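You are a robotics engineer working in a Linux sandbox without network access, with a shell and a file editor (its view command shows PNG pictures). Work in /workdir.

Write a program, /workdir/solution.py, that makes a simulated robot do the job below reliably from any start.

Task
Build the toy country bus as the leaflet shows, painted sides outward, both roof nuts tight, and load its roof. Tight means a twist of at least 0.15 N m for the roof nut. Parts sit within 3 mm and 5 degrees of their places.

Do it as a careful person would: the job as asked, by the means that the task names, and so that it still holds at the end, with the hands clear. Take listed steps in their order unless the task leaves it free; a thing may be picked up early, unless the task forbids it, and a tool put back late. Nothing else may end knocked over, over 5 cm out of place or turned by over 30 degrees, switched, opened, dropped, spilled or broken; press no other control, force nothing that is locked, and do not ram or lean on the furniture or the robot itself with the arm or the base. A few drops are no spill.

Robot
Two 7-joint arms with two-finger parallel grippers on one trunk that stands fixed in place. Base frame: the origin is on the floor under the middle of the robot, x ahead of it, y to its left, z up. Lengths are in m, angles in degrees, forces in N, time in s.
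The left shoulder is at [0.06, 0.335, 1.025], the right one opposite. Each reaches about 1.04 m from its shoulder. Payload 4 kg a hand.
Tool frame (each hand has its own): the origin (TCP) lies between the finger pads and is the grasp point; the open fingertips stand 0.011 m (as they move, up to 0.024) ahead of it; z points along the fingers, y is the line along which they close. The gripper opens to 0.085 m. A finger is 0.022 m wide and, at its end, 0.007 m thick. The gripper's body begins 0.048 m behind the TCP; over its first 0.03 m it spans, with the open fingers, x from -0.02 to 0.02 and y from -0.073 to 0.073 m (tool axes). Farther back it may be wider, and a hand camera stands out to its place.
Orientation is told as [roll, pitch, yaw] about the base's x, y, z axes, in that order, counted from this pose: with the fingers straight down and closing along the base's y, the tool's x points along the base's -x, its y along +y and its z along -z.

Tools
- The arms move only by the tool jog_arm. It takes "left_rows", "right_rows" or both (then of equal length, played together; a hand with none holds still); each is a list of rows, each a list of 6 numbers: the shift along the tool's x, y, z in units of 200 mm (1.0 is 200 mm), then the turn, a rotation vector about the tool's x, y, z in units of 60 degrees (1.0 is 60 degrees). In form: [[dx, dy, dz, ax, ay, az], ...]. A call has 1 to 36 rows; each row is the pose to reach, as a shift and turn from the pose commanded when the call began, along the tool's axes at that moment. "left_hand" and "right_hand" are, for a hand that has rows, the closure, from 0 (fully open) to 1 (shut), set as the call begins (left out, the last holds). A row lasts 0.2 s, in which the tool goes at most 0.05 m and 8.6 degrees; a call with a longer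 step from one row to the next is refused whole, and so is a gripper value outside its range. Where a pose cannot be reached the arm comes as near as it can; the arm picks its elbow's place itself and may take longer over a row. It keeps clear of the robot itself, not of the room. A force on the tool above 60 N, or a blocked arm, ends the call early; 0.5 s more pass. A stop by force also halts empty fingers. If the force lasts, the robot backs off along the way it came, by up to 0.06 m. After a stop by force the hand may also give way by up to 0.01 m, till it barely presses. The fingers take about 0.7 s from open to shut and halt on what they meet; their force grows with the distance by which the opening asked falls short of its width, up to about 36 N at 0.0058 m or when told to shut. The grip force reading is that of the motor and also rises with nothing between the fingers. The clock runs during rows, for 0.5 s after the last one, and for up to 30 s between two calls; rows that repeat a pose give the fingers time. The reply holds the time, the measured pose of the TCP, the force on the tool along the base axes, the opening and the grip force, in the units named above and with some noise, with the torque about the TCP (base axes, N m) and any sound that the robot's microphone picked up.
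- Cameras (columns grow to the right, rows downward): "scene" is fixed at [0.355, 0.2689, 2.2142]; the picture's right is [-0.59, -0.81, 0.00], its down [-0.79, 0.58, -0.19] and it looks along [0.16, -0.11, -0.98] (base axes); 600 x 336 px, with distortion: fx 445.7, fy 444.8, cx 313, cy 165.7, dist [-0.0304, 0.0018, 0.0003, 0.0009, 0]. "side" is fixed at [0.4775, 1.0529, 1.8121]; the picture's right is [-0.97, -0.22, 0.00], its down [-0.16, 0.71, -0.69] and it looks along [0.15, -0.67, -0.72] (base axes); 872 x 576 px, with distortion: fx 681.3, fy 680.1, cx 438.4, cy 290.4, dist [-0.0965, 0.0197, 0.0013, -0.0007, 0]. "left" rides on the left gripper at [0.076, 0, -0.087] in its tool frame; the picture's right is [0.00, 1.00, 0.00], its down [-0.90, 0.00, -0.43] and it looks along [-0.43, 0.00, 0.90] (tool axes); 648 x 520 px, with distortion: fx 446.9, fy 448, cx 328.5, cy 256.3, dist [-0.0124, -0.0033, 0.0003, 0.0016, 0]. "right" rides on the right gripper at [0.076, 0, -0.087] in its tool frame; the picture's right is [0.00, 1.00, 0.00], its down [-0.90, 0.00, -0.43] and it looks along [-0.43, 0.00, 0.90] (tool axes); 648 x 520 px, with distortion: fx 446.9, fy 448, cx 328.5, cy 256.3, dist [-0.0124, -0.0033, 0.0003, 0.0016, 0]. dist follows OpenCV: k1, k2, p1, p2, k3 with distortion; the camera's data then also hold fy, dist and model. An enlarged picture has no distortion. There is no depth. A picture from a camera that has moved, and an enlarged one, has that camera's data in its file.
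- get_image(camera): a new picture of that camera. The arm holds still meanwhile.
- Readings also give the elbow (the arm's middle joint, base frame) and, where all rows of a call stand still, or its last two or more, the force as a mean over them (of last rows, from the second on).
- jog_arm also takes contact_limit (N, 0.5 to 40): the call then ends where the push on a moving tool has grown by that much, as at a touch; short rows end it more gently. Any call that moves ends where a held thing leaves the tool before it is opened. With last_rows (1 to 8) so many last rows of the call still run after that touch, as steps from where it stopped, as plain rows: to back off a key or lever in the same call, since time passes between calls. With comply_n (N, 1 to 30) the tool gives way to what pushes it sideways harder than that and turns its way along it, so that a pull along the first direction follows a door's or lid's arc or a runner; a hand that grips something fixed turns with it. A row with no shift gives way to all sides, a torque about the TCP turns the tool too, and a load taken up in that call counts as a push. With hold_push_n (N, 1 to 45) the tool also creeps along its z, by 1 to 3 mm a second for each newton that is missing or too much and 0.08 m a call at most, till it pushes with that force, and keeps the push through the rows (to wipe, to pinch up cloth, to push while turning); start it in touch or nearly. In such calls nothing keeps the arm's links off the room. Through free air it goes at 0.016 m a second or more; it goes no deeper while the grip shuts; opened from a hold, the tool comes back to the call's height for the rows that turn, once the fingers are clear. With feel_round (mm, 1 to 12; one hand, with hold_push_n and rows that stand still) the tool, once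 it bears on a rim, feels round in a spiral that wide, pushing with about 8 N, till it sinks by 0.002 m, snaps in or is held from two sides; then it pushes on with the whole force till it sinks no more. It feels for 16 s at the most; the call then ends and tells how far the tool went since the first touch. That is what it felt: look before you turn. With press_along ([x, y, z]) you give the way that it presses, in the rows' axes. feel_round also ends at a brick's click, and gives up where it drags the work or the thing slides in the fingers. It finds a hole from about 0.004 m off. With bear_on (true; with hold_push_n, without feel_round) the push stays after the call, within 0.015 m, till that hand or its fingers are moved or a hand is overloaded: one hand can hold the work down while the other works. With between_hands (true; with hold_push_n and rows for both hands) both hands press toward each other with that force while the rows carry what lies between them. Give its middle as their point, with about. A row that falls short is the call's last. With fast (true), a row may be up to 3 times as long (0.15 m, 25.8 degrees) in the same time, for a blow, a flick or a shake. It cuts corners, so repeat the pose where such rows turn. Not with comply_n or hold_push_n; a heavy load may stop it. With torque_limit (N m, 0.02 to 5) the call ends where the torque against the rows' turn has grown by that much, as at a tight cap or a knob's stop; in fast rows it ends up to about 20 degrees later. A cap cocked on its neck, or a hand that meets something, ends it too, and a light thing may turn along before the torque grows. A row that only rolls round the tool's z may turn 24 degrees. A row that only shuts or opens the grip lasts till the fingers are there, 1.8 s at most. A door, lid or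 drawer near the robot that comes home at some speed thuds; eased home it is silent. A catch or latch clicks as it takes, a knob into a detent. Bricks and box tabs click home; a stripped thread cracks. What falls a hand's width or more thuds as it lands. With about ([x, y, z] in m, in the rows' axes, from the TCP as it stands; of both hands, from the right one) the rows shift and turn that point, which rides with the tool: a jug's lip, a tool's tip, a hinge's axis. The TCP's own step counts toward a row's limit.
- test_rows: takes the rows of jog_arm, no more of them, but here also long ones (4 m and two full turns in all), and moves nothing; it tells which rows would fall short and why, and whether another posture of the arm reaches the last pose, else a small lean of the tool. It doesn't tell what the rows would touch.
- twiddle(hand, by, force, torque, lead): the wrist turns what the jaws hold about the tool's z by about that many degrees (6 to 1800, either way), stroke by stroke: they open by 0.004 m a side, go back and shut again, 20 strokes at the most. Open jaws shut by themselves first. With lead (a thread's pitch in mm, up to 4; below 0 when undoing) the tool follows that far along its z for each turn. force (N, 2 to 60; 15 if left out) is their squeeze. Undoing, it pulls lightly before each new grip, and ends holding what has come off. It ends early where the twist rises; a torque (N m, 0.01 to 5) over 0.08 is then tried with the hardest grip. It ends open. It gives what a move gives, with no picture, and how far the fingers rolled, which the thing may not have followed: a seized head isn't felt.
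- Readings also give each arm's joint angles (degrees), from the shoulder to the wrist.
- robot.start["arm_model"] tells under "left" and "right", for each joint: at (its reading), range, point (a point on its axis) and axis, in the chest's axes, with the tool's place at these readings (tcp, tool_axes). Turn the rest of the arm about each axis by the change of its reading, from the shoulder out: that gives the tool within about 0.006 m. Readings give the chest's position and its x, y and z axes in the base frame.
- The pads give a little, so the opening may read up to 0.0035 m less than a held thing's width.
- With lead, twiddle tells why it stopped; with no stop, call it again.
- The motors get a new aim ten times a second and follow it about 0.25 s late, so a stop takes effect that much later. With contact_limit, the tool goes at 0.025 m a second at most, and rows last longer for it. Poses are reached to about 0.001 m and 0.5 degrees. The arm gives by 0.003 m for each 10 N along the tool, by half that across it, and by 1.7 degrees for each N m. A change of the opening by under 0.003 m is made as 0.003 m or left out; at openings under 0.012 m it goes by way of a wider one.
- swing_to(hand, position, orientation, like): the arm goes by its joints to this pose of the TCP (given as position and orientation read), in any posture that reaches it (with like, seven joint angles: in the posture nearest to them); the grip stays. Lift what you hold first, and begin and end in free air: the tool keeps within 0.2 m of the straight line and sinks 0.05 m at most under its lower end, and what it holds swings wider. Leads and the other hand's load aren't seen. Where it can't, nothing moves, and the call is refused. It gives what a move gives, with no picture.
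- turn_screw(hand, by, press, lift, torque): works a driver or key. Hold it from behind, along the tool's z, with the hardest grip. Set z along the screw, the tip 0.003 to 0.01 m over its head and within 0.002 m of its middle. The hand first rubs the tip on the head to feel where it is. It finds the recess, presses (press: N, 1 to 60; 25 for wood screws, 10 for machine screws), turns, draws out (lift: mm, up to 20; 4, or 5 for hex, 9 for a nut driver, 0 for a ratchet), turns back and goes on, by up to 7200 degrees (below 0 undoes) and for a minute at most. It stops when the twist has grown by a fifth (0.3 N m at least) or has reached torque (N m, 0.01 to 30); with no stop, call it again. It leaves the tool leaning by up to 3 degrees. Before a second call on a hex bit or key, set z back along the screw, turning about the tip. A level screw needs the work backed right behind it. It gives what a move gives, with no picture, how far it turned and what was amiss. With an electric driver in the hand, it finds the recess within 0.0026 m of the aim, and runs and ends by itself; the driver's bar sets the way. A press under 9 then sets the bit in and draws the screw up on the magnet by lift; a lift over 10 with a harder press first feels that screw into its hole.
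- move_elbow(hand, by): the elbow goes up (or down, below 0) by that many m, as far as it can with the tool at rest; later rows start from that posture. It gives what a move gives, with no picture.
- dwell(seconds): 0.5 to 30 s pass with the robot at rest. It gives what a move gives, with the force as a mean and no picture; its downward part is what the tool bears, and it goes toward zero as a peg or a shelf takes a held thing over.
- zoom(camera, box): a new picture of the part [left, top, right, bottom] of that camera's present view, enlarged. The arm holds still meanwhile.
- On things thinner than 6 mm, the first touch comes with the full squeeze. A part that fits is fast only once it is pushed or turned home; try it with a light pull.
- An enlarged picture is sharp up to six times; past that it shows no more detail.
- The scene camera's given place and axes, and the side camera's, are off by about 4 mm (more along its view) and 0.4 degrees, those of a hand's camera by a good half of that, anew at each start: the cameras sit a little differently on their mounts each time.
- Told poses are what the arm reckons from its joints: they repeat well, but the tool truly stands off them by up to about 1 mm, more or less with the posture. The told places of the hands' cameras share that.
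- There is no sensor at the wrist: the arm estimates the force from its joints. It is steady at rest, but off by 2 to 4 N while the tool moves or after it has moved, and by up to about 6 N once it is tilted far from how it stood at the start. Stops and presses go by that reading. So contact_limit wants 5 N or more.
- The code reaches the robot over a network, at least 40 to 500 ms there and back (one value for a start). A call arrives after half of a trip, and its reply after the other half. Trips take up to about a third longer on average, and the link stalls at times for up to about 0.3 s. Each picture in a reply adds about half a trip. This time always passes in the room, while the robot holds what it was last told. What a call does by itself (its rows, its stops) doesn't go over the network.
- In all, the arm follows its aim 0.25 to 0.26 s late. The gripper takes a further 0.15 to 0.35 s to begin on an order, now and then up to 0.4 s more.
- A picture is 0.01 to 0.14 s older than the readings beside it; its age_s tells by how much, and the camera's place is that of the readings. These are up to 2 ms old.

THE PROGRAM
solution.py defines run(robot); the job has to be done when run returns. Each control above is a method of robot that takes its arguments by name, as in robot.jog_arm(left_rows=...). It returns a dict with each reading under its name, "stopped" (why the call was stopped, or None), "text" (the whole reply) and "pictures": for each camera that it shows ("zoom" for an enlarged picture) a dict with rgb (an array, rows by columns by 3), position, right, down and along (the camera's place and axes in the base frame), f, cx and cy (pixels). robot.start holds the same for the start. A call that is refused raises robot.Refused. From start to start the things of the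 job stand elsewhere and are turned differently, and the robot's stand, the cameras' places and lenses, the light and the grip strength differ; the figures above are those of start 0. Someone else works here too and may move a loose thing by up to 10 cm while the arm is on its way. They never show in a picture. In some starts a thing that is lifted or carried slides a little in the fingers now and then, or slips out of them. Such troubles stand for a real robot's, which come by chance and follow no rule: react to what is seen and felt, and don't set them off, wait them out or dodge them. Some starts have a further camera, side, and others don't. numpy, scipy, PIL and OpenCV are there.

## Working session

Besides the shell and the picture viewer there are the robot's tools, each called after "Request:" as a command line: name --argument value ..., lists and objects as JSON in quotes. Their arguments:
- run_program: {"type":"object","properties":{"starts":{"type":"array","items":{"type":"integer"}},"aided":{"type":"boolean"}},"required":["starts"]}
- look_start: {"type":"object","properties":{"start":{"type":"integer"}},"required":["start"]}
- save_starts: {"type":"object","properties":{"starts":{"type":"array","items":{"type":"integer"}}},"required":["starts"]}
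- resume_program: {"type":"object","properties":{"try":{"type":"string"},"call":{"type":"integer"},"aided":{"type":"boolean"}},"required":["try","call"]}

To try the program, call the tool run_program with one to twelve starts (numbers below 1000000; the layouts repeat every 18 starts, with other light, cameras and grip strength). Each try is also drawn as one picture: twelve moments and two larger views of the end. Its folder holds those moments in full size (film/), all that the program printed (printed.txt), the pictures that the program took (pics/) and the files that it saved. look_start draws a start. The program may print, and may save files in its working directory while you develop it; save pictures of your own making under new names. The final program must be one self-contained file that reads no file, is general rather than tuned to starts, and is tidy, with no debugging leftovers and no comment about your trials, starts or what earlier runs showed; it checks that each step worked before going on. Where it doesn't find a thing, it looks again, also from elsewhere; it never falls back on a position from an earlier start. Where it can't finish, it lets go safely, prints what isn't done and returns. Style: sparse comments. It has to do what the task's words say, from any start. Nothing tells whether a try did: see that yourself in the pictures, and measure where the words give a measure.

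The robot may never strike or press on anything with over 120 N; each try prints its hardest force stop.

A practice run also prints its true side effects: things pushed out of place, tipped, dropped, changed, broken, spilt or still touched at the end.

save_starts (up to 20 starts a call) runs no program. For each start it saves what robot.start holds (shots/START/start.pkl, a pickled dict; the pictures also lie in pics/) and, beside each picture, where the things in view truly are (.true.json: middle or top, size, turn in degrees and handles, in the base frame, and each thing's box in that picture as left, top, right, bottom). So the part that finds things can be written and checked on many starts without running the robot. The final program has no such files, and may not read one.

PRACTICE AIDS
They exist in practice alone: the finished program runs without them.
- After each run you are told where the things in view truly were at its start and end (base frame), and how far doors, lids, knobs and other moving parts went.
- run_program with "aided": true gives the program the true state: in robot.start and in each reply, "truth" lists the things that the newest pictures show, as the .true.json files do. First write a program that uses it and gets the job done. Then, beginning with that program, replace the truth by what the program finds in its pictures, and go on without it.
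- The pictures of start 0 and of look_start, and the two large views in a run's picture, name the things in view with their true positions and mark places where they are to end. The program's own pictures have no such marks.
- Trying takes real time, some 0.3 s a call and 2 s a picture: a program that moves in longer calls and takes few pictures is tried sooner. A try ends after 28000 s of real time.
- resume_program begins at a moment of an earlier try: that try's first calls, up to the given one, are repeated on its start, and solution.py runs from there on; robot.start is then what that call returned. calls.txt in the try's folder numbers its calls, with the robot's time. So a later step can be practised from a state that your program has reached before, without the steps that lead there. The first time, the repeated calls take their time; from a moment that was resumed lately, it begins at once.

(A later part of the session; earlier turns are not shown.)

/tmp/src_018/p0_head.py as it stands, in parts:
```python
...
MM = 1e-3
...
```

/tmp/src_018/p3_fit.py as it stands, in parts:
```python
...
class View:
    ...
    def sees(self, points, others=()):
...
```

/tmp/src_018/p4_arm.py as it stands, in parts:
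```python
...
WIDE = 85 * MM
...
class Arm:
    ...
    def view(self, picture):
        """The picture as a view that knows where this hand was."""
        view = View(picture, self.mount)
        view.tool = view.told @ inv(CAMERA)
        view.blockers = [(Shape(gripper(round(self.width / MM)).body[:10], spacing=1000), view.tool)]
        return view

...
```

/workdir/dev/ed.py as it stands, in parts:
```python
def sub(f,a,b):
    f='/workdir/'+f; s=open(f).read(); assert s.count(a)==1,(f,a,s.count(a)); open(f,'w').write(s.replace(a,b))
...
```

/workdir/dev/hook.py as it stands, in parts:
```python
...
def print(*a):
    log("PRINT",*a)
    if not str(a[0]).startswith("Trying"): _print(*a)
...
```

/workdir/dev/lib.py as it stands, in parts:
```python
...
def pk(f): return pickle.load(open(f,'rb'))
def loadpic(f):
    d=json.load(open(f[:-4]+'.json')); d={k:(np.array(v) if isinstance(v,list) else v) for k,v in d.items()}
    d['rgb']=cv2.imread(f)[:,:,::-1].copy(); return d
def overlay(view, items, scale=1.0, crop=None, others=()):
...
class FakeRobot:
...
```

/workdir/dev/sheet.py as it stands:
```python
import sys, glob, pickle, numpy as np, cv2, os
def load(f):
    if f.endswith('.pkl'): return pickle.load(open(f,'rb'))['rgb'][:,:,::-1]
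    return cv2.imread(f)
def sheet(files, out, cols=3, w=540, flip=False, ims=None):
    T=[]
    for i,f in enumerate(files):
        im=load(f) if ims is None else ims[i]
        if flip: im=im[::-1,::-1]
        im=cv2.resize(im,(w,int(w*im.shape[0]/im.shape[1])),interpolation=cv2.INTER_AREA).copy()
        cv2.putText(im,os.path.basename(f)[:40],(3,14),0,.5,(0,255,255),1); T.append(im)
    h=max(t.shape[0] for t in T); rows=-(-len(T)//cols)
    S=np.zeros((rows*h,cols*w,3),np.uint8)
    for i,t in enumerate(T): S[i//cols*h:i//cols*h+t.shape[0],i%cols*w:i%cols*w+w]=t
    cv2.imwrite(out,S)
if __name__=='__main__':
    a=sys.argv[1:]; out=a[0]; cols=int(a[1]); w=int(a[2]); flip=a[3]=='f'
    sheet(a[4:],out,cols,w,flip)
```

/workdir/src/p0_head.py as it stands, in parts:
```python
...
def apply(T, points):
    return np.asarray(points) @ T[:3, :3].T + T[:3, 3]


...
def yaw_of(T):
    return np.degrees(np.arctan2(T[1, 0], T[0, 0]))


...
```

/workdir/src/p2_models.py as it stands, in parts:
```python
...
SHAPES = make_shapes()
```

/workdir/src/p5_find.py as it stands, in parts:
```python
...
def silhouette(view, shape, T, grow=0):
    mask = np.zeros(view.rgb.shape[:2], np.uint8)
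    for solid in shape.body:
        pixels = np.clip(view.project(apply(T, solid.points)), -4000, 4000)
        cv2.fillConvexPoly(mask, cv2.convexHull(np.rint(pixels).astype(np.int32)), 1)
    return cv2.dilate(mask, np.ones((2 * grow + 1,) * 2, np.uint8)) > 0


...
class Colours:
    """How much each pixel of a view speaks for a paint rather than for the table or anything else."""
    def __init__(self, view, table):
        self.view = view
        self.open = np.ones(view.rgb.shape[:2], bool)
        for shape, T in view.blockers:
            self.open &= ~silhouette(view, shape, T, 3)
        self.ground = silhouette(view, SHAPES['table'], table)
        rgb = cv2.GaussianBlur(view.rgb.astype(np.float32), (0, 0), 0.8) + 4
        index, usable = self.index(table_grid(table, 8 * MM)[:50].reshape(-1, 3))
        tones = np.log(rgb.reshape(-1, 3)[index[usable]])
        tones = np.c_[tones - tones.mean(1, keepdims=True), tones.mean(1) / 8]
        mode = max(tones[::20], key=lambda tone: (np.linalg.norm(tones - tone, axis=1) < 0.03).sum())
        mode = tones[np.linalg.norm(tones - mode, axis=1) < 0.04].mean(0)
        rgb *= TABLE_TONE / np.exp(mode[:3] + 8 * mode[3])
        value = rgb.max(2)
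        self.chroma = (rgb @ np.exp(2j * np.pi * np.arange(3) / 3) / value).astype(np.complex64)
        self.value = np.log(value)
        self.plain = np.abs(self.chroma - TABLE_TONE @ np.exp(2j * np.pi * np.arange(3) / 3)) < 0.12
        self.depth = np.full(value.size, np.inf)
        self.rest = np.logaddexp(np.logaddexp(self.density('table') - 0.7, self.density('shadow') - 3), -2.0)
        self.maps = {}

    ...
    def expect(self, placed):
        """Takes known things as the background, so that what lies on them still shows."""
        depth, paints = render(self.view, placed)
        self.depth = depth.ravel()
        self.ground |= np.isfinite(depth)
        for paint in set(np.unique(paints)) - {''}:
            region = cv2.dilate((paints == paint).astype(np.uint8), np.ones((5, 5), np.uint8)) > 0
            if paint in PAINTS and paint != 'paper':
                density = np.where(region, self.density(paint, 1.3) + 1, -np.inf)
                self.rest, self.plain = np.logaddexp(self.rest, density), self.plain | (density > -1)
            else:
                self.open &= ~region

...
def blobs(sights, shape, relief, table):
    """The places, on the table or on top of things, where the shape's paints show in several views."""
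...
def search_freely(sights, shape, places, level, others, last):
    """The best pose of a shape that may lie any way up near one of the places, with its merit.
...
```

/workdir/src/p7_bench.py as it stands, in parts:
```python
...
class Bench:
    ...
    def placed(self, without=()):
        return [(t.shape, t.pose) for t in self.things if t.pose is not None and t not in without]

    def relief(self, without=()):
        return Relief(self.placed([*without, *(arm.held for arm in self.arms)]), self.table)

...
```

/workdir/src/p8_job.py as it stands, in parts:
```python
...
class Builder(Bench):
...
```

```bash
cd /workdir; cat dev/hook.py dev/e8.py dev/lib.py dev/t5.py dev/dry.py dev/dryall.sh dev/ed.py dev/build.sh dev/lg.sh dev/sh.py dev/ps.py; ls; ls runs* 2>/dev/null | head -60
```

```text
# ---- development hooks
import pickle, time, os, traceback
LOG=None
def log(*a):
    LOG.write(' '.join(str(x) for x in a)+'\n'); LOG.flush()
class Counted:
    def __init__(s,r,n=0): s.r=r; s.n=n; s.start=r.start; s.t=0; s.last=r.start
    def __getattr__(s,k):
        f=getattr(s.r,k)
        if not callable(f) or isinstance(f,type): return f
        def g(**kw):
            s.n+=1; rep=f(**kw); s.t=rep.get('t',s.t); s.last=rep
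            if rep.get('stopped') or k not in('jog_arm','get_image') or 'sound' in rep['text'] or 'reach' in rep['text']:
                log(f'   #{s.n} {k} |',' / '.join(l for l in rep['text'].split('\n') if not l.startswith(('left_','right_','chest','t:','left joints allow','right joints allow')))[:260].replace('the force on the tool changed by as much as was asked; the commanded pose now lies on the row\'s line, as far along as the tool got','TOUCH'),[np.round(rep[h+'_ft_force'],1).tolist() for h in HANDS if h+'_rows' in kw or kw.get('hand')==h])
            return rep
        return g
def f3(v): return '('+' '.join('%.1f'%x for x in v)+')'
def delta(A,B):
    return f3((B-A)[:3,3]/MM)+f3(np.degrees(Rotation.from_matrix(B[:3,:3]@A[:3,:3].T).as_rotvec()))
def overlay(view, items, others=()):
    im=view.rgb[:,:,::-1].copy()
    for shape,T in items:
        p,a,w=shape.outline(apply(inv(T),view.eye)); P=apply(T,p); P=P[view.sees(P,others)]
        for u,v in view.project(P): cv2.circle(im,(int(u*16),int(v*16)),14,(255,0,255),-1,cv2.LINE_AA,4)
    return im
def spy(cls,name,before=None,after=None):
    f=getattr(cls,name)
    def g(s,*a,**k):
        if before: before(s,*a,**k)
        r=f(s,*a,**k)
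        if after: after(s,r,*a,**k)
        return r
    setattr(cls,name,g)
def _refit(s,r,shape,T,view,near,far,without,axes=None):
    n=s.robot.n; kind=without[0].kind; m=frame(shape.middle)
    log(f'   #{n} fit {kind}{" held" if axes is not None else ""} q{r[1]:.2f}',delta(T@m,r[0]@m))
    os.makedirs('fits',exist_ok=True); cv2.imwrite(f'fits/{n:04d}_{kind.replace(" ","")}.jpg',overlay(view,[(shape,r[0])],s.placed(without)))
spy(Bench,'refit',after=_refit)
def _take(s,thing,p):
    a=p.arm; st=p.start@p.grasp; g=p.goal@p.grasp
    log(f' #{s.robot.n} t{s.robot.t:.0f} take {thing.kind} m{p.merit:.1f} {a.hand} w{p.width/MM:.0f} o{p.opening/MM:.0f} at {f3(p.grasp[:3,3]/MM)} yaw {a.attitude(st)[0]:.0f}>{a.attitude(g)[0]:.0f} lean {f3(a.attitude(st)[1])} ease {a.ease(st)/MM:.0f} {a.ease(g)/MM:.0f} from {f3(p.start[:2,3]/MM)} to {f3(p.goal[:2,3]/MM)}')
spy(Builder,'take',_take,lambda s,r,t,p:log(f'   #{s.robot.n} gripped {p.arm.width/MM:.1f}',delta(inv(p.grasp),p.arm.grip)))
_misfit=misfit
def misfit(*a):
    r=_misfit(*a); import sys; log('     misfit',sys._getframe(1).f_code.co_name,f3(np.array(r)/MM)); return r
spy(Bench,'refind',lambda s,t:log(f' #{s.robot.n} REFIND {t.kind}'),lambda s,r,t:log('  refound',f3(t.pose[:3,3]/MM),f3(t.pose[2,:3]),round(yaw_of(t.pose))))
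_search=search
def search(sights,shape,*a):
    r=_search(sights,shape,*a); log('  search',next((k for k,v in SHAPES.items() if v is shape),'?'),' '.join(f'{m:.2f}{f3(T[:2,3]/MM)}{yaw_of(T):.0f}' for m,T in r[:3])); return r
_ms=mark_score
def mark_score(sights,shape,T):
    r=_ms(sights,shape,T); log('  mark',shape.mark,round(r,2)); return r
_print=print
def print(*a):
    log("PRINT",*a)
    if not str(a[0]).startswith("Trying"): _print(*a)
def dump(s,tag):
    idx={id(t):k for k,t in enumerate(s.things)}
    pickle.dump(dict(n=s.robot.n,table=s.table,things=[(t.pose,idx.get(id(t.base))) for t in s.things],active=s.arms.index(s.active) if s.active else None,
        arms=[(a.aim,a.mount,a.bias,a.readings,idx.get(id(a.held)),a.grip,a.span) for a in s.arms]),open(f'state_{s.robot.n}.pkl','wb'))
    log(f'== #{s.robot.n} t{s.robot.t:.0f} cpu{time.process_time():.0f} {tag}')
def load(s,f):
    d=pickle.load(open(f,'rb')); s.robot.n=d['n']; s.table=d['table']; s.active=None if d['active'] is None else s.arms[d['active']]
    for t,(p,b) in zip(s.things,d['things']): t.pose=p; t.base=None if b is None else s.things[b]
    for a,(aim,mo,bi,re,h,gr,sp) in zip(s.arms,d['arms']): a.aim,a.mount,a.bias,a.readings,a.grip,a.span=aim,mo,bi,re,gr,sp; a.held=None if h is None else s.things[h]
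spy(Builder,'step',lambda s,k,*a:dump(s,k))
def begin(robot,state=None):
    global LOG
    LOG=open('log.txt','w')
    if state:
        st=pickle.load(open('/workdir/shots/0/start.pkl','rb'))
        for k in ('arm_model','chest position'): robot.start.setdefault(k,st[k])
    b=Builder(Counted(robot))
    if state: load(b,state)
    return b
def run(robot):
    b=begin(robot)
    try: b.build()
    except (Trouble,SystemExit) as e: print('END',repr(e))
    except Exception: log(traceback.format_exc()); print('CRASH')
import glob, pickle, json, os, sys, time
for _f in sorted(glob.glob('/workdir/src/p[0-9]*.py')):
    exec(compile(open(_f).read(), _f, 'exec'))
sys.path.insert(0,'/workdir/dev')
from sheet import sheet
def pk(f): return pickle.load(open(f,'rb'))
def loadpic(f):
    d=json.load(open(f[:-4]+'.json')); d={k:(np.array(v) if isinstance(v,list) else v) for k,v in d.items()}
    d['rgb']=cv2.imread(f)[:,:,::-1].copy(); return d
def overlay(view, items, scale=1.0, crop=None, others=()):
    im=cv2.resize(view.rgb[:,:,::-1],None,fx=scale,fy=scale,interpolation=cv2.INTER_CUBIC).copy(); allp=[]
    for shape,T in items:
        p,a,w=shape.outline(apply(inv(T),view.eye)); P=apply(T,p); P=P[view.sees(P,[o for o in others if o[1] is not T])]
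        if len(P)==0: continue
        uv=(view.project(P)+0.5)*scale-0.5; allp.append(uv)
        for u,v in uv: cv2.circle(im,(int(u*16),int(v*16)),16,(255,0,255),-1,cv2.LINE_AA,4)
    if crop and allp:
        uv=np.vstack(allp); c=(uv.min(0)+uv.max(0))/2; h=max(uv.max(0)-uv.min(0))/2+crop
        M=np.array([[1,0,h-c[0]],[0,1,h-c[1]]]); im=cv2.warpAffine(im,M,(int(2*h),int(2*h)))
    return im
def tool(s,h): return frame(s[h+'_position'],Rotation.from_euler('xyz',s[h+'_orientation'],degrees=True).as_matrix()@np.diag([-1,1,-1]))
NAMES={'bus chassis':'chassis','radiator grille':'grille','bus bonnet':'bonnet','windscreen frame':'windscreen','bus tailboard':'tailboard','green bus seat':'green seat','orange bus seat':'orange seat','purple bus seat':'purple seat','teal bus seat':'teal seat','bus side board':'board','bus roof':'roof','roof crest':'crest','bus ladder':'ladder','toy coffee sack':'sack','toy orange load':'oranges'}
def truth_of(i):
    out=[]
    for t in json.load(open(f'/workdir/shots/{i%18}/pics/000_scene.true.json'))['things']:
        n=NAMES[t['name']]; sh=SHAPES[n]; T=upright(*t['centre'][:2],0.74,t['yaw'])@frame((-sh.middle[0],-sh.middle[1],-sh.points[:,2].min())); out.append((n,T))
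    return out
class FakeRobot:
    def __init__(s,i): s.start=pk(f'/workdir/shots/{i}/start.pkl')
TABLE0=frame((0.87,0.08,0.74))
def survey_views(i,run='011',with_start=False):
    r=FakeRobot(i); arms={h:Arm(r,h) for h in HANDS}; rec=pk(f'/workdir/runs/{run}_start{i}/survey.pkl'); views=[]
    for h,a in arms.items():
        pics=[p for hh,p,_ in rec if hh==h]+([r.start['pictures'][h]] if with_start else []); a.calibrate(pics); views+=[a.view(p) for p in pics]
    return views,arms,View(rec[-1][1])
from lib import *
ORDER=['chassis','roof','leaflet','tailboard','windscreen','bonnet','green seat','orange seat','purple seat','teal seat','board','board','crest','ladder','grille','sack','oranges','suitcase','nut','nut','wheel','churn']
def run(i,show=False):
    views,arms,scene=survey_views(i); tr=truth_of(i); t0=time.time()
    table,q=fit(SHAPES['table'],TABLE0,views,np.r_[10*MM,10*MM,0.3*MM,np.radians([0.03,0.03,1])])
    sights=[Colours(v,table) for v in views]; known=[]; out=[f'table {(table[:3,3]*1e3).round(1)} {yaw_of(table):.1f} q{q:.2f}']; sc=Colours(scene,table)
    for n in ORDER:
        sh=SHAPES[n]
        yaws=[0] if n in('wheel','nut','churn') else range(-125,-54,5) if n=='leaflet' else range(0,360,10)
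        f=search(sights+[sc]*(n=='leaflet'),sh,np.eye(4),table,known,yaws)
        if not f: print(i,n,'NONE'); continue
        f=[(m,0,T) for m,T in f]; m,q,T=f[0]
        ms=mark_score(sights,sh,T) if sh.mark else 0
        if ms<0: T=T@turn('z',180)
        e=min([(np.linalg.norm((T-U)[:2,3])*1e3,wrap(yaw_of(T)-yaw_of(U))) for k,U in tr if k==n] or [(0,0)])
        far=[g[0] for g in f[1:] if np.linalg.norm((apply(g[2],sh.middle)-apply(T,sh.middle)))>0.015]; flip=[g[0] for g in f[1:] if np.linalg.norm((apply(g[2],sh.middle)-apply(T,sh.middle)))<=0.015 and gap(g[2],T)[1]>90]
        mk=' mk%.2f'%abs(ms) if sh.mark else ''
        sym=n in('bonnet','ladder','sack','oranges','suitcase'); bad=e[0]>3.5 or min(abs(e[1]),180-abs(e[1]) if sym else 999)>3
        fl='' if sym or not flip else f' flip{max(flip):.2f}'
        second=n in('nut','board') and sum(k[0] is sh for k in known)==0
        if bad or (mk and abs(ms)<0.6) or n in('leaflet','wheel') or m<1.6 or (m-max(far,default=0)<0.3 and not second) or (fl and m-max(flip)<0.1) or VERB: out.append(f"{'!!' if bad else ''}{n} m{m:.2f}"+(f" e{e[0]:.0f}/{e[1]:.0f}" if bad else '')+f" far{max(far,default=0):.2f}{fl}{mk}")
        known.append((sh,T))
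        for s in sights+[sc]: s.open&=~silhouette(s.view,sh,T,1)
    print(i,round(time.time()-t0,1),' | '.join(out),flush=True)
    if show: sheet(['']*9,'/workdir/v/a.png',3,560,ims=[overlay(v,known,others=known) for v in views+[scene]])
    pickle.dump([(n,T) for n,(s,T) in zip(ORDER,known)],open(f'/workdir/dev/found{i}.pkl','wb'))
    return views,known,sights
VERB=False
if __name__=='__main__':
    for i in sys.argv[1:]: run(int(i),True)
# dry run with perfect sight: python3 dry.py [-v] layouts...
from lib import *
V='-v' in sys.argv
def f3(v): return '('+' '.join('%.0f'%x for x in v)+')'
def layout(i):
    tr=truth_of(i); extra=[]
    fs=glob.glob(f'/workdir/runs/*_start{i}/state_*.pkl')
    if os.path.exists(f'/workdir/dev/found{i}.pkl'): src=pk(f'/workdir/dev/found{i}.pkl')
    elif fs: src=list(zip(SEARCH_ORDER,[p for p,_ in pk(min(fs,key=lambda f:int(f.split('_')[-1][:-4])))['things']]))
    else: src=[x for x in pk('/workdir/dev/found1.pkl') if x[0]=='leaflet']
    return tr+[(n,T) for n,T in src if n not in NAMES.values()]
class Dry(Builder):
    def survey(s):
        for n,T in s.lay:
            t=next(t for t in s.things if t.kind==n and t.pose is None); t.pose=T
            if n in ALIKE_BOTH_WAYS: s.orient(t,None)
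        for a in s.arms: a.aim=a.pose=tool_pose((0.42, 0.55 * a.side, 1.03), 180, (0, -15))
    def confirm(s,*a): return True
    def confirm_held(s,arm,v): arm.held.pose=arm.tool@arm.grip; return True
    def refit(s,shape,T,*a): return T,1
    def take(s,thing,p,*a,**k):
        arm=p.arm; st=p.start@p.grasp; g=p.goal@p.grasp; s.want=s.span=p.width; s.target=thing
        line=f'{thing.kind} m{p.merit:.1f} {arm.hand} w{p.width/MM:.0f} o{p.opening/MM:.0f} at {f3(p.grasp[:3,3]/MM)} yaw {arm.attitude(st)[0]:.0f}>{arm.attitude(g)[0]:.0f} lean {f3(arm.attitude(st)[1])} ease {arm.ease(st)/MM:.0f} {arm.ease(g)/MM:.0f} {f3(p.start[:2,3]/MM)}>{f3(p.goal[:2,3]/MM)}'
        s.takes.append(thing.kind)
        if V or (p.merit<1 and thing.kind!='board') or p.merit<-1: print('  ',line)
        Builder.take(s,thing,p,*a,**k)
    def slide_home(s,arm,goal,floor):
        arm.glide(raised(goal@inv(arm.grip),DROPS['board']),contact_limit=1); arm.grip=inv(arm.tool)@goal; return True
    def screw_on(s,arm,base,place):
        s.travel(arm,base.pose@place@inv(arm.grip)); s.let_go(arm)
    def step(s,kind,*a):
        if any(t.kind==kind and t.pose is not None for t in s.things): Builder.step(s,kind,*a)
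def follow(a,poses,opening=None,**o):
    b=a.robot.b; a.roll=0
    if opening is not None: a.width=max(opening,b.want if opening==0 and b.want else 0); b.want=0 if opening==0 else b.want
    stop=None
    for T in poses:
        if a.slack(T)<-6*MM: b.warn(f'reach {round(a.slack(T)/MM,-1):.0f}')
        pts=apply(T,np.vstack(hand_cloud(round(a.width/MM))))
        if 'contact_limit' in o:
            if a.held:
                P=apply(T@a.grip,a.held.shape.points); lv=b.floor(a)
                if P[:,2].min()<lv: T=raised(T,lv-P[:,2].min()); stop='touch'
        else:
            if a.held and a.aim is not T: pts=np.vstack([pts,apply(raised(T@a.grip,MM),a.held.shape.cloud)])
            for t in b.things:
                if t.pose is None or t is a.held or (t is b.target and a.width<=b.span+MM) or (b.dragging and t in b.family(b.chassis)): continue
                q=apply(inv(t.pose),pts); q=q[np.linalg.norm(q-t.shape.middle,axis=1)<t.shape.radius]
                if len(q) and t.shape.holds(q).any(): (b.takes[-1],t.kind[-4:]) in (('board','seat'),('nut','reen'),('nut','oard')) or b.warn(f'touches {t.kind} in {sys._getframe(2).f_code.co_name}<{sys._getframe(3).f_code.co_name}<{sys._getframe(4).f_code.co_name} at {f3(q[t.shape.holds(q)][0]/MM)}' if V else f'touches {t.kind}')
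        a.aim=a.pose=T
        if stop: break
    if a.held: b.span=a.span
    return stop
def floor(s,a):
    p=(a.tool@a.grip)[:3,3]; q=apply(inv(s.chassis.pose),p)
    if abs(q[0])>0.17 or abs(q[1])>0.055: return 0.74
    return 0.79+(0.088 if a.held is s.roof else 0.0965 if (a.held.kind,'roof') in [x[:2] for x in STEPS] else DROPS.get(a.held.kind,0)*0.95)
Dry.floor=floor
def warn(s,w):
    w=(s.takes[-1] if s.takes else '')+': '+w
    if w not in s.warned: s.warned.add(w); print('   !',w)
Dry.warn=warn
_drag=Dry.drag
def drag(s,*a):
    s.dragging=True; _drag(s,*a); s.dragging=False
Dry.drag=drag
Arm.follow=follow; Arm.look=lambda a:None
for i in [int(a) for a in sys.argv[1:] if a!='-v']:
    r=FakeRobot(i); b=r.b=Dry(r); b.lay=layout(i); b.takes=[]; b.warned=set(); b.want=b.span=0; b.target=None; b.dragging=False; t0=time.time(); print('layout',i,len(b.lay))
    try: b.build()
    except Trouble as e: print('  FAILED',e)
    print('   takes',len(b.takes),'%.0fs'%(time.time()-t0),[k for k,c in collections.Counter(b.takes).items() if c>1])
export OMP_NUM_THREADS=1 OPENBLAS_NUM_THREADS=1; cd /workdir/dev
(python3 dry.py $1 0 1 2 3 4 5 6 7 8 > /tmp/a.txt 2>&1 & python3 dry.py $1 9 10 11 12 13 14 15 16 17 > /tmp/b.txt 2>&1; wait); cat /tmp/a.txt /tmp/b.txt | cut -c1-150 | uniq > /tmp/all.txt
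def sub(f,a,b):
    f='/workdir/'+f; s=open(f).read(); assert s.count(a)==1,(f,a,s.count(a)); open(f,'w').write(s.replace(a,b))
def between(f,a,b,new):
    f='/workdir/'+f; s=open(f).read(); i=s.index(a); j=s.index(b,i+1) if b else len(s); open(f,'w').write(s[:i]+new+s[j:])
#!/bin/bash
# usage: build.sh [extra files]  -> solution.py
cd /workdir; cat src/p[0-9]*.py "$@" > solution.py; python3 -m py_compile solution.py && wc -l solution.py
#!/bin/bash
# lg.sh run_start [from-regex] [n]
f=$(ls -d /workdir/runs/$1*|head -1)/log.txt
sed -n "/${2:-== }/,\$p" $f | grep -v "^  search" | sed -E "s/jog_arm \| stopped in row [0-9]+ \((left|right) hand\): the force on the tool changed by as much as was asked.*got/TOUCH/; s/jog_arm \| stopped in row [0-9]+ \((left|right) hand\): TOUCH/TOUCH/; s/^ +/ /" | cut -c1-${W:-170} | head -${3:-60}
import sys,cv2,numpy as np,glob,os
# usage: sh.py run n1 n2 ... -> v/s.jpg
run=glob.glob(f'/workdir/runs/{sys.argv[1]}*')[0]
ims=[]
for a in sys.argv[2:]:
    n,_,k=a.partition(':')
    for f in sorted(glob.glob(f'{run}/fits/{int(n):04d}_{k}*.jpg'))[:1]:
        im=cv2.imread(f); cv2.putText(im,os.path.basename(f),(5,20),0,0.6,(0,255,255),2); ims.append(im)
c=2 if len(ims)<=4 else 3
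while len(ims)%c: ims.append(ims[0]*0)
im=np.vstack([np.hstack(ims[i:i+c]) for i in range(0,len(ims),c)])
cv2.imwrite('/workdir/v/s.jpg',im,[1,88])
import sys,cv2,numpy as np,glob,os
# usage: ps.py run:n ... -> v/s.jpg
ims=[]
for a in sys.argv[1:]:
    if ':' in a: run,a=a.split(':')
    f=glob.glob(f'/workdir/runs/{run}/pics/{int(a):03d}_*.png')[0]
    im=cv2.resize(cv2.imread(f),(648,520)); cv2.putText(im,run+' '+os.path.basename(f),(5,20),0,0.6,(0,255,255),2); ims.append(im)
c=2 if len(ims)<=4 else 3
while len(ims)%c: ims.append(ims[0]*0)
cv2.imwrite('/workdir/v/s.jpg',np.vstack([np.hstack(ims[i:i+c]) for i in range(0,len(ims),c)]),[1,88])
__pycache__
dev
pics
runs
shots
solution.py
src
start0
v
002_start0
003_start0
004_start0
005_start0
006_start0
007_start0
008_start0
009_start0
010_start0
010_start13
010_start15
010_start2
010_start4
010_start8
011_start1
011_start10
011_start13
011_start17
011_start2
011_start3
011_start6
011_start7
012_start0
012_start13
013_start0
013_start13
013_start2
013_start7
014_start0
014_start31
014_start4
014_start8
015_start4
016_start4
017_start41
017_start45
017_start47
017_start48
018_start41
018_start47
```

```bash
cd /workdir; W=140 dev/lg.sh 014_start0 "#34[0-9]" 30; echo; ls runs/014_start0/pics | sed -n '/^34[0-9]/,/^375/p' | grep png | tr '\n' ' '; echo; W=140 dev/lg.sh 017_start48 "== #479" 14; ls runs/017_start48/pics | grep png | sed -n '/^6[4-9][0-9]/,$p' | tr '\n' ' '
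```

```text
346_left.png 349_left.png 351_left.png 353_left.png 355_left.png 357_left.png 359_left.png 362_right.png 365_right.png 367_right.png 369_right.png 371_right.png 374_left.png 
== #479 t1054 cpu104 ladder
 #479 t1054 take ladder m3.1 right w38 o50 at (7.5 0.0 93.5) yaw 276>270 lean (14.9 1.6) ease 76 109 from (582.3 -376.4) to (645.2 -179.0)
 #483 fit ladder q0.89 (0.4 -1.2 -0.0)(-0.0 -0.0 0.3)
 misfit take (-0.0 1.4)
 #487 gripped 38.0 (-0.2 0.0 0.1)(0.0 0.1 0.0)
 #491 fit ladder held q0.89 (-0.0 0.2 -0.1)(-0.1 0.0 0.0)
 #491 fit chassis q0.93 (-0.4 -0.3 0.1)(-0.0 0.0 -0.1)
 misfit line_up (99.6 0.2)
 #494 fit ladder held q0.88 (-0.1 -0.3 -0.1)(-0.6 0.0 0.0)
 #494 fit chassis q0.99 (-0.0 1.4 -0.1)(0.0 0.0 0.2)
 misfit line_up (12.8 2.0)
 #496 TOUCH [[-1.2, -1.4, 2.2]]
 #497 fit ladder held q0.81 (0.0 -0.1 -0.0)(-0.1 0.0 0.0)
 #497 fit chassis q1.00 (0.0 -0.7 0.1)(-0.0 0.0 0.1)
641_right.png 644_right.png 647_right.png 650_left.png 652_left.png 654_left.png 656_left.png 659_right.png 661_right.png 663_right.png 665_right.png 668_right.png 672_right.png 674_right.png 678_right.png 681_left.png 683_left.png 685_left.png 687_left.png 690_right.png 692_right.png 694_right.png 696_right.png 699_right.png 703_right.png 705_right.png 708_right.png 711_left.png 714_left.png 716_left.png 718_left.png 721_right.png 723_right.png 725_right.png 727_right.png 
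```

```bash
cd /workdir; for r in 013_start2 013_start7 017_start45; do echo $r; ls runs/$r/state_* | xargs -n1 basename | tr '\n' ' '; echo; ls runs/$r/pics | grep png | tail -40 | tr '\n' ' '; echo; grep -n "REFIND\|PRINT" runs/$r/log.txt | head -8; done
```

```text
013_start2
state_116.pkl state_134.pkl state_154.pkl state_176.pkl state_253.pkl state_29.pkl state_57.pkl state_77.pkl state_96.pkl 
178_right.png 181_right.png 186_left.png 195_left.png 198_left.png 200_left.png 202_left.png 205_left.png 210_left.png 218_left.png 222_left.png 225_left.png 229_left.png 238_left.png 245_left.png 254_left.png 262_right.png 270_right.png 279_left.png 289_left.png 293_left.png 303_left.png 306_left.png 308_left.png 310_left.png 313_right.png 317_left.png 319_left.png 322_left.png 324_left.png 326_left.png 329_left.png 332_right.png 335_left.png 337_left.png 341_left.png 343_left.png 345_left.png 347_left.png 350_right.png 
189:PRINT Trying again: the left arm was stopped: stopped in row 2 (left hand): the held thing left the tool; the commanded pose is now the measured one.
190: #263 REFIND board
198:PRINT Trying again: the board has moved.
201: #281 REFIND board
206:PRINT Trying again: the board was not where it had been.
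210:PRINT Trying again: the board has moved.
213: #298 REFIND board
218:PRINT Trying again: the board was not where it had been.
013_start7
state_110.pkl state_147.pkl state_164.pkl state_182.pkl state_200.pkl state_28.pkl state_282.pkl state_72.pkl state_92.pkl 
169_left.png 172_left.png 177_left.png 185_left.png 188_left.png 191_left.png 195_right.png 204_right.png 207_right.png 210_right.png 215_right.png 223_right.png 227_right.png 230_right.png 235_left.png 243_left.png 246_left.png 248_left.png 252_left.png 255_left.png 260_left.png 268_left.png 274_left.png 283_left.png 291_right.png 300_right.png 308_left.png 318_left.png 322_left.png 333_left.png 335_left.png 337_left.png 339_left.png 342_left.png 344_left.png 346_left.png 349_right.png 351_right.png 353_right.png 355_right.png 
36:PRINT Trying again: the left arm was stopped: stopped in row 2 (left hand): the held thing left the tool; the commanded pose is now the measured one.
37: #37 REFIND bonnet
222:PRINT Trying again: the left arm was stopped: stopped in row 2 (left hand): the held thing left the tool; the commanded pose is now the measured one.
223: #292 REFIND board
226:PRINT END Trouble('the board was not found')
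017_start45
state_109.pkl state_193.pkl state_225.pkl state_24.pkl state_246.pkl state_267.pkl state_301.pkl state_327.pkl state_352.pkl state_53.pkl state_74.pkl 
509_left.png 511_left.png 513_left.png 515_left.png 518_left.png 520_left.png 522_left.png 524_left.png 526_left.png 528_left.png 530_left.png 532_left.png 534_left.png 536_left.png 539_left.png 542_right.png 544_right.png 553_right.png 556_right.png 558_right.png 560_right.png 562_right.png 565_right.png 567_right.png 569_right.png 571_right.png 573_right.png 576_right.png 578_right.png 580_right.png 582_right.png 584_right.png 586_right.png 588_right.png 590_right.png 593_right.png 595_right.png 597_right.png 600_right.png 607_right.png 
139:PRINT Trying again: the left arm was stopped: stopped in row 10 (left hand): the held thing left the tool; the commanded pose is now the measured one.
140: #157 REFIND board
159: #198 REFIND green seat
162:PRINT Trying again: the green seat was not where it had been.
362:PRINT Trying again: the roof did not go onto its pegs.
444:PRINT Trying again: the roof does not sit in its place.
522:PRINT Trying again: the roof did not go onto its pegs.
525:PRINT END Trouble('the right arm was stopped: stopped in row 6 (right hand): the held thing left the tool; the commanded pose is now the measured one')
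```

```bash
cd /workdir/dev; cat > t9.py <<'EOF'
from lib import *
def f3(v): return '('+' '.join('%.1f'%x for x in v)+')'
def bench(run,state):
    b=Builder(FakeRobot(0)); d=pk(f'/workdir/runs/{run}/state_{state}.pkl'); b.table=d['table']
    for t,(p,k) in zip(b.things,d['things']): t.pose=p; t.base=None if k is None else b.things[k]
    for a,(aim,mo,bi,re,h,gr,sp) in zip(b.arms,d['arms']): a.mount=mo; a.width=WIDE
    return b
def getviews(b,run,ns):
    out=[]
    for n in ns:
        f=glob.glob(f'/workdir/runs/{run}/pics/{n:03d}_*.png')[0]
        out.append(b.arms['right' in f].view(loadpic(f)))
    return out
CASES={'a':('014_start0',294,[346,349,351,353,355,357,359,362,365,367,369,371,374],'board'),
'b':('013_start2',253,[341,343,345,347,350],'board'),
'c':('013_start7',282,[333,335,337,339,342,344,346,349,351,353,355],'board'),
'd':('017_start48',479,[703,705,708,711,714,716,718,721,723,725,727],'ladder')}
if __name__=='__main__':
  for c in sys.argv[1:]:
    run,state,ns,kind=CASES[c]; b=bench(run,state); views=getviews(b,run,ns)
    for thing in [t for t in b.things if t.kind==kind and not t.base][:1]:
        t0=time.time()
        sights=[Colours(v,b.table) for v in views]
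        for s in sights: s.expect(b.placed([thing]))
        t1=time.time()
        places=list(blobs(sights,thing.shape,b.relief([thing]),b.table)); t2=time.time()
        print([f3(p/MM) for p in places])
        m,T=search_freely(sights,thing.shape,places,b.table[2,3],b.placed([thing]),thing.pose)
        print(c,kind,'m%.2f'%m,f3(apply(T,thing.shape.middle)/MM),f3(T[2,:3]),round(yaw_of(T)),'was',f3(thing.pose[:3,3]/MM),round(yaw_of(thing.pose)),'t %.1f %.1f %.1f'%(t1-t0,t2-t1,time.time()-t2))
        ims=[overlay(v,[(thing.shape,T)],1.5,25,b.placed([thing])) for v in views if v.sees(apply(T,thing.shape.points)).mean()>0.5][:6]
        sheet(['']*len(ims),f'/workdir/v/{c}.png',3,330,ims=ims)
EOF
export OMP_NUM_THREADS=1 OPENBLAS_NUM_THREADS=1; (python3 t9.py a b & python3 t9.py c d; wait) 2>&1 | tail -30
```

```text
Traceback (most recent call last):
  File "/workdir/dev/t9.py", line 23, in <module>
    sights=[Colours(v,b.table) for v in views]
            ~~~~~~~^^^^^^^^^^^
  File "/workdir/src/p5_find.py", line 65, in __init__
    index, usable = self.index(table_grid(table, 8 * MM)[:50].reshape(-1, 3))
                    ~~~~~~~~~~^^^^^^^^^^^^^^^^^^^^^^^^^^^^^^^^^^^^^^^^^^^^^^^
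  File "/workdir/src/p5_find.py", line 113, in index
    ahead = ((points - self.view.eye) ** 2).sum(-1) < (self.depth[index] + 3 * MM) ** 2
                                                       ^^^^^^^^^^
AttributeError: 'Colours' object has no attribute 'depth'
Traceback (most recent call last):
  File "/workdir/dev/t9.py", line 23, in <module>
    sights=[Colours(v,b.table) for v in views]
            ~~~~~~~^^^^^^^^^^^
  File "/workdir/src/p5_find.py", line 65, in __init__
    index, usable = self.index(table_grid(table, 8 * MM)[:50].reshape(-1, 3))
                    ~~~~~~~~~~^^^^^^^^^^^^^^^^^^^^^^^^^^^^^^^^^^^^^^^^^^^^^^^
  File "/workdir/src/p5_find.py", line 113, in index
    ahead = ((points - self.view.eye) ** 2).sum(-1) < (self.depth[index] + 3 * MM) ** 2
                                                       ^^^^^^^^^^
AttributeError: 'Colours' object has no attribute 'depth'
```

```bash
cd /workdir/dev; python3 - <<'EOF'
from ed import *
sub('src/p5_find.py',"        self.depth = np.full(value.size, np.inf)\n","")
sub('src/p5_find.py',"""        self.ground = silhouette(view, SHAPES['table'], table)
""","""        self.ground = silhouette(view, SHAPES['table'], table)
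        self.depth = np.full(self.open.size, np.inf)
""")
EOF
export OMP_NUM_THREADS=1 OPENBLAS_NUM_THREADS=1; (python3 t9.py a b & python3 t9.py c d; wait) 2>&1 | tail -30
```

```text
['(750.9 340.0 762.4)', '(521.8 -470.3 767.5)', '(775.8 480.0 762.4)', '(1215.6 625.4 767.4)', '(1215.7 545.4 767.4)', '(1216.5 -219.6 767.5)']
c board m1.29 (1210.7 -221.7 835.8) (0.9 -0.4 -0.2) 8 was (579.2 440.1 739.9) -85 t 2.1 1.3 19.4
Traceback (most recent call last):
  File "/workdir/dev/t9.py", line 31, in <module>
    sheet(['']*len(ims),f'/workdir/v/{c}.png',3,330,ims=ims)
    ~~~~~^^^^^^^^^^^^^^^^^^^^^^^^^^^^^^^^^^^^^^^^^^^^^^^^^^^
  File "/workdir/dev/sheet.py", line 12, in sheet
    h=max(t.shape[0] for t in T); rows=-(-len(T)//cols)
ValueError: max() iterable argument is empty
['(1216.4 271.4 752.6)', '(1013.1 -469.1 747.5)', '(1176.5 211.3 777.6)', '(1215.6 626.4 767.7)', '(1215.8 546.4 772.6)', '(1135.6 626.2 772.6)']
a board m1.49 (1224.1 644.1 776.7) (0.3 -0.2 0.9) -43 was (567.3 476.2 740.1) -83 t 2.4 1.5 21.2
Traceback (most recent call last):
  File "/workdir/dev/t9.py", line 31, in <module>
    sheet(['']*len(ims),f'/workdir/v/{c}.png',3,330,ims=ims)
    ~~~~~^^^^^^^^^^^^^^^^^^^^^^^^^^^^^^^^^^^^^^^^^^^^^^^^^^^
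  File "/workdir/dev/sheet.py", line 12, in sheet
    h=max(t.shape[0] for t in T); rows=-(-len(T)//cols)
ValueError: max() iterable argument is empty
```

```bash
cd /workdir; python3 dev/ps.py 013_start7:333 335 339 342 014_start0:346 349
```

```text
(no output)
```

View /workdir/v/s.jpg

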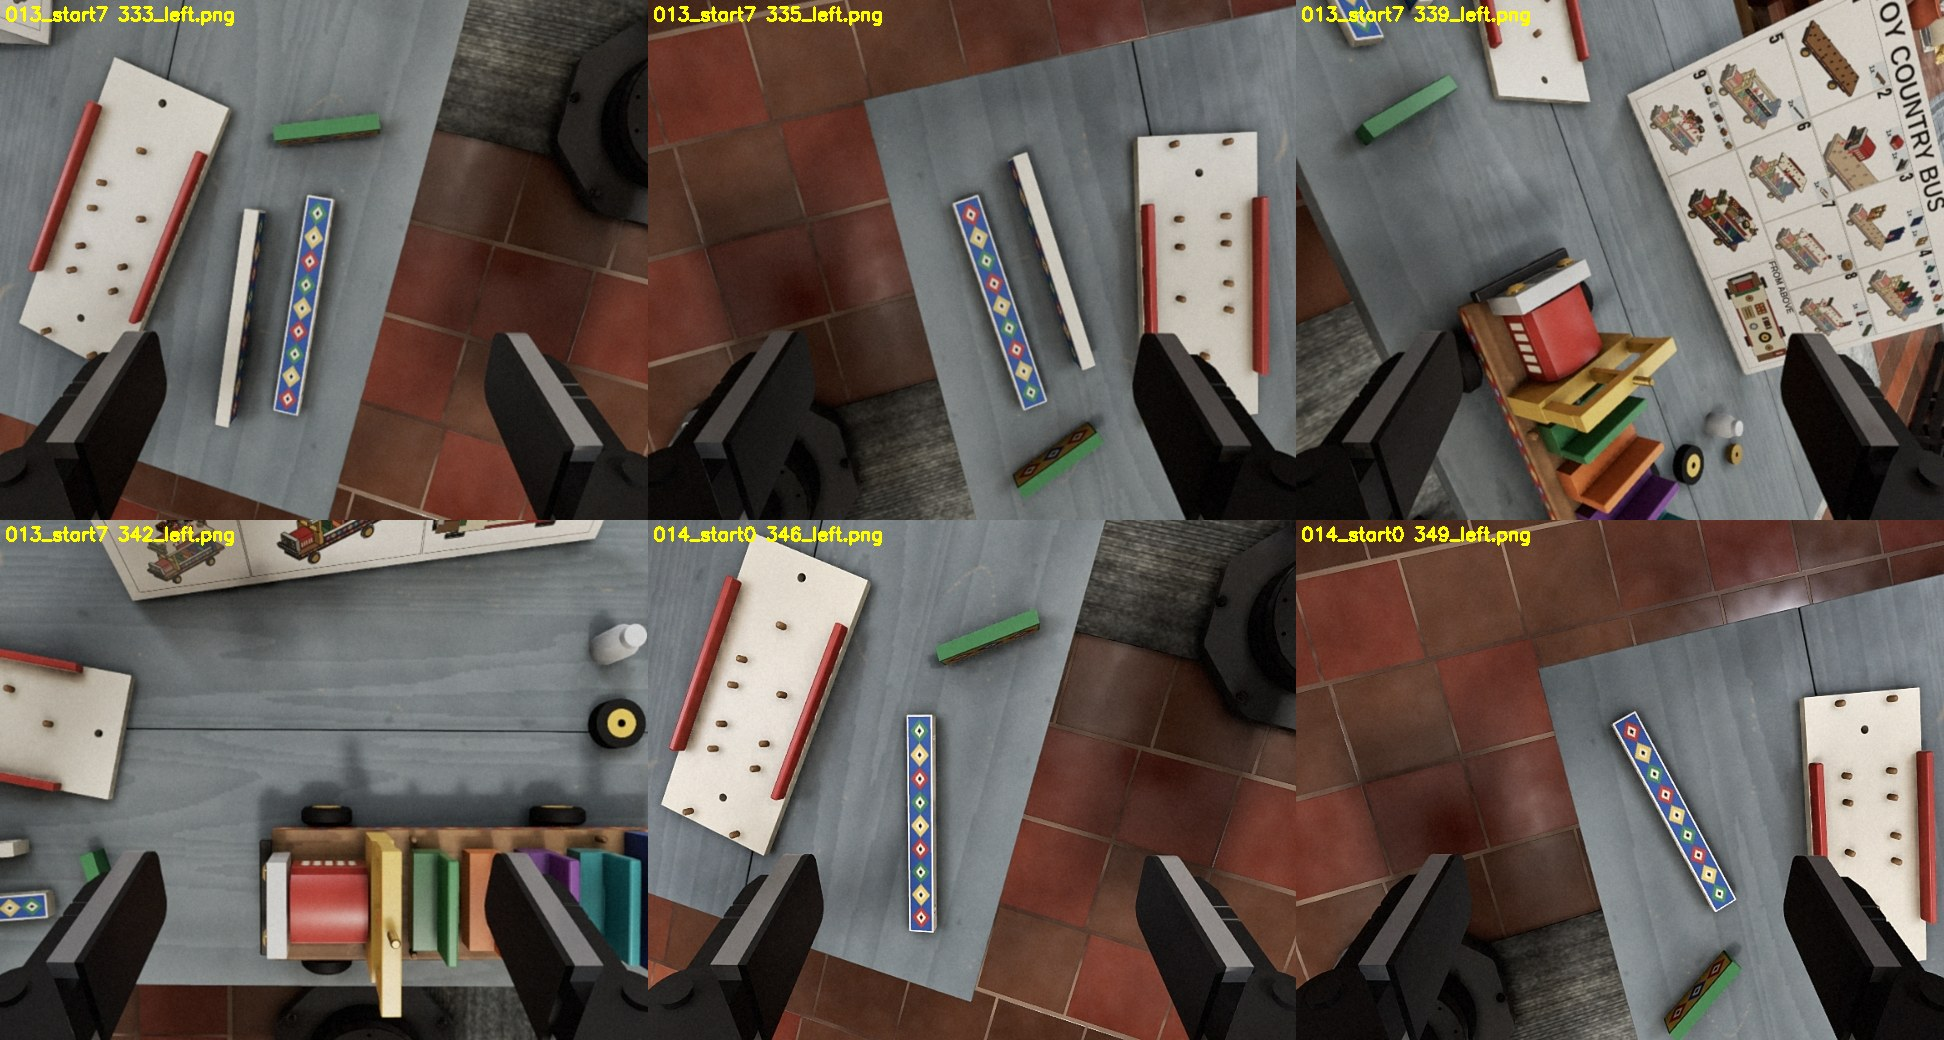

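```bash
cd /workdir/dev; python3 - <<'EOF'
from ed import *
sub('src/p5_find.py',"""        self.ground |= np.isfinite(depth)
""","""        self.ground |= np.isfinite(depth)
        self.open &= self.ground
""")
sub('dev/t9.py',"        sheet(['']*len(ims)","        if ims: sheet(['']*len(ims)")
EOF
export OMP_NUM_THREADS=1 OPENBLAS_NUM_THREADS=1; (python3 t9.py a b & python3 t9.py c d; wait) 2>&1 | tail -30
```

```text
['(750.9 340.0 762.4)', '(775.8 480.0 762.4)', '(740.9 415.0 782.4)', '(590.9 409.8 752.4)', '(580.8 484.8 752.4)', '(606.4 -120.2 807.5)']
c board m2.12 (588.5 440.1 746.0) (0.0 -1.0 0.0) -86 was (579.2 440.1 739.9) -85 t 2.1 1.4 23.7
['(615.3 175.6 777.5)', '(594.8 -339.4 752.5)', '(599.9 -294.4 747.5)', '(589.8 -384.4 752.5)', '(660.3 110.6 817.5)', '(584.8 -324.3 747.5)']
d ladder m2.01 (594.5 -343.1 750.9) (1.0 -0.0 -0.1) 65 was (582.3 -376.4 739.8) -84 t 1.9 1.1 12.7
['(1216.4 266.4 742.6)', '(1176.5 206.3 767.6)', '(942.2 -64.3 742.5)', '(595.8 514.9 752.6)', '(611.0 440.0 752.6)', '(627.3 -125.0 807.5)']
a board m2.21 (601.8 485.2 746.1) (-0.0 -1.0 0.0) -75 was (567.3 476.2 740.1) -83 t 2.3 1.4 19.7
['(550.7 466.0 742.3)', '(565.5 391.0 742.3)', '(520.8 536.1 742.3)', '(596.0 625.9 762.3)', '(520.7 471.1 762.3)', '(521.0 616.1 757.3)']
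b board m2.45 (558.2 427.4 745.8) (0.0 1.0 0.0) -80 was (567.3 429.4 739.8) -80 t 0.6 0.7 20.5
```

```bash
cd /workdir; python3 -c "
import cv2,numpy as np
ims=[cv2.imread(f'v/{c}.png') for c in 'abcd']
h=max(i.shape[0] for i in ims); w=max(i.shape[1] for i in ims)
ims=[np.pad(i,((0,h-i.shape[0]),(0,w-i.shape[1]),(0,0))) for i in ims]
cv2.imwrite('v/s.jpg',np.vstack([np.hstack(ims[:2]),np.hstack(ims[2:])]),[1,88])"
```

```text
(no output)
```

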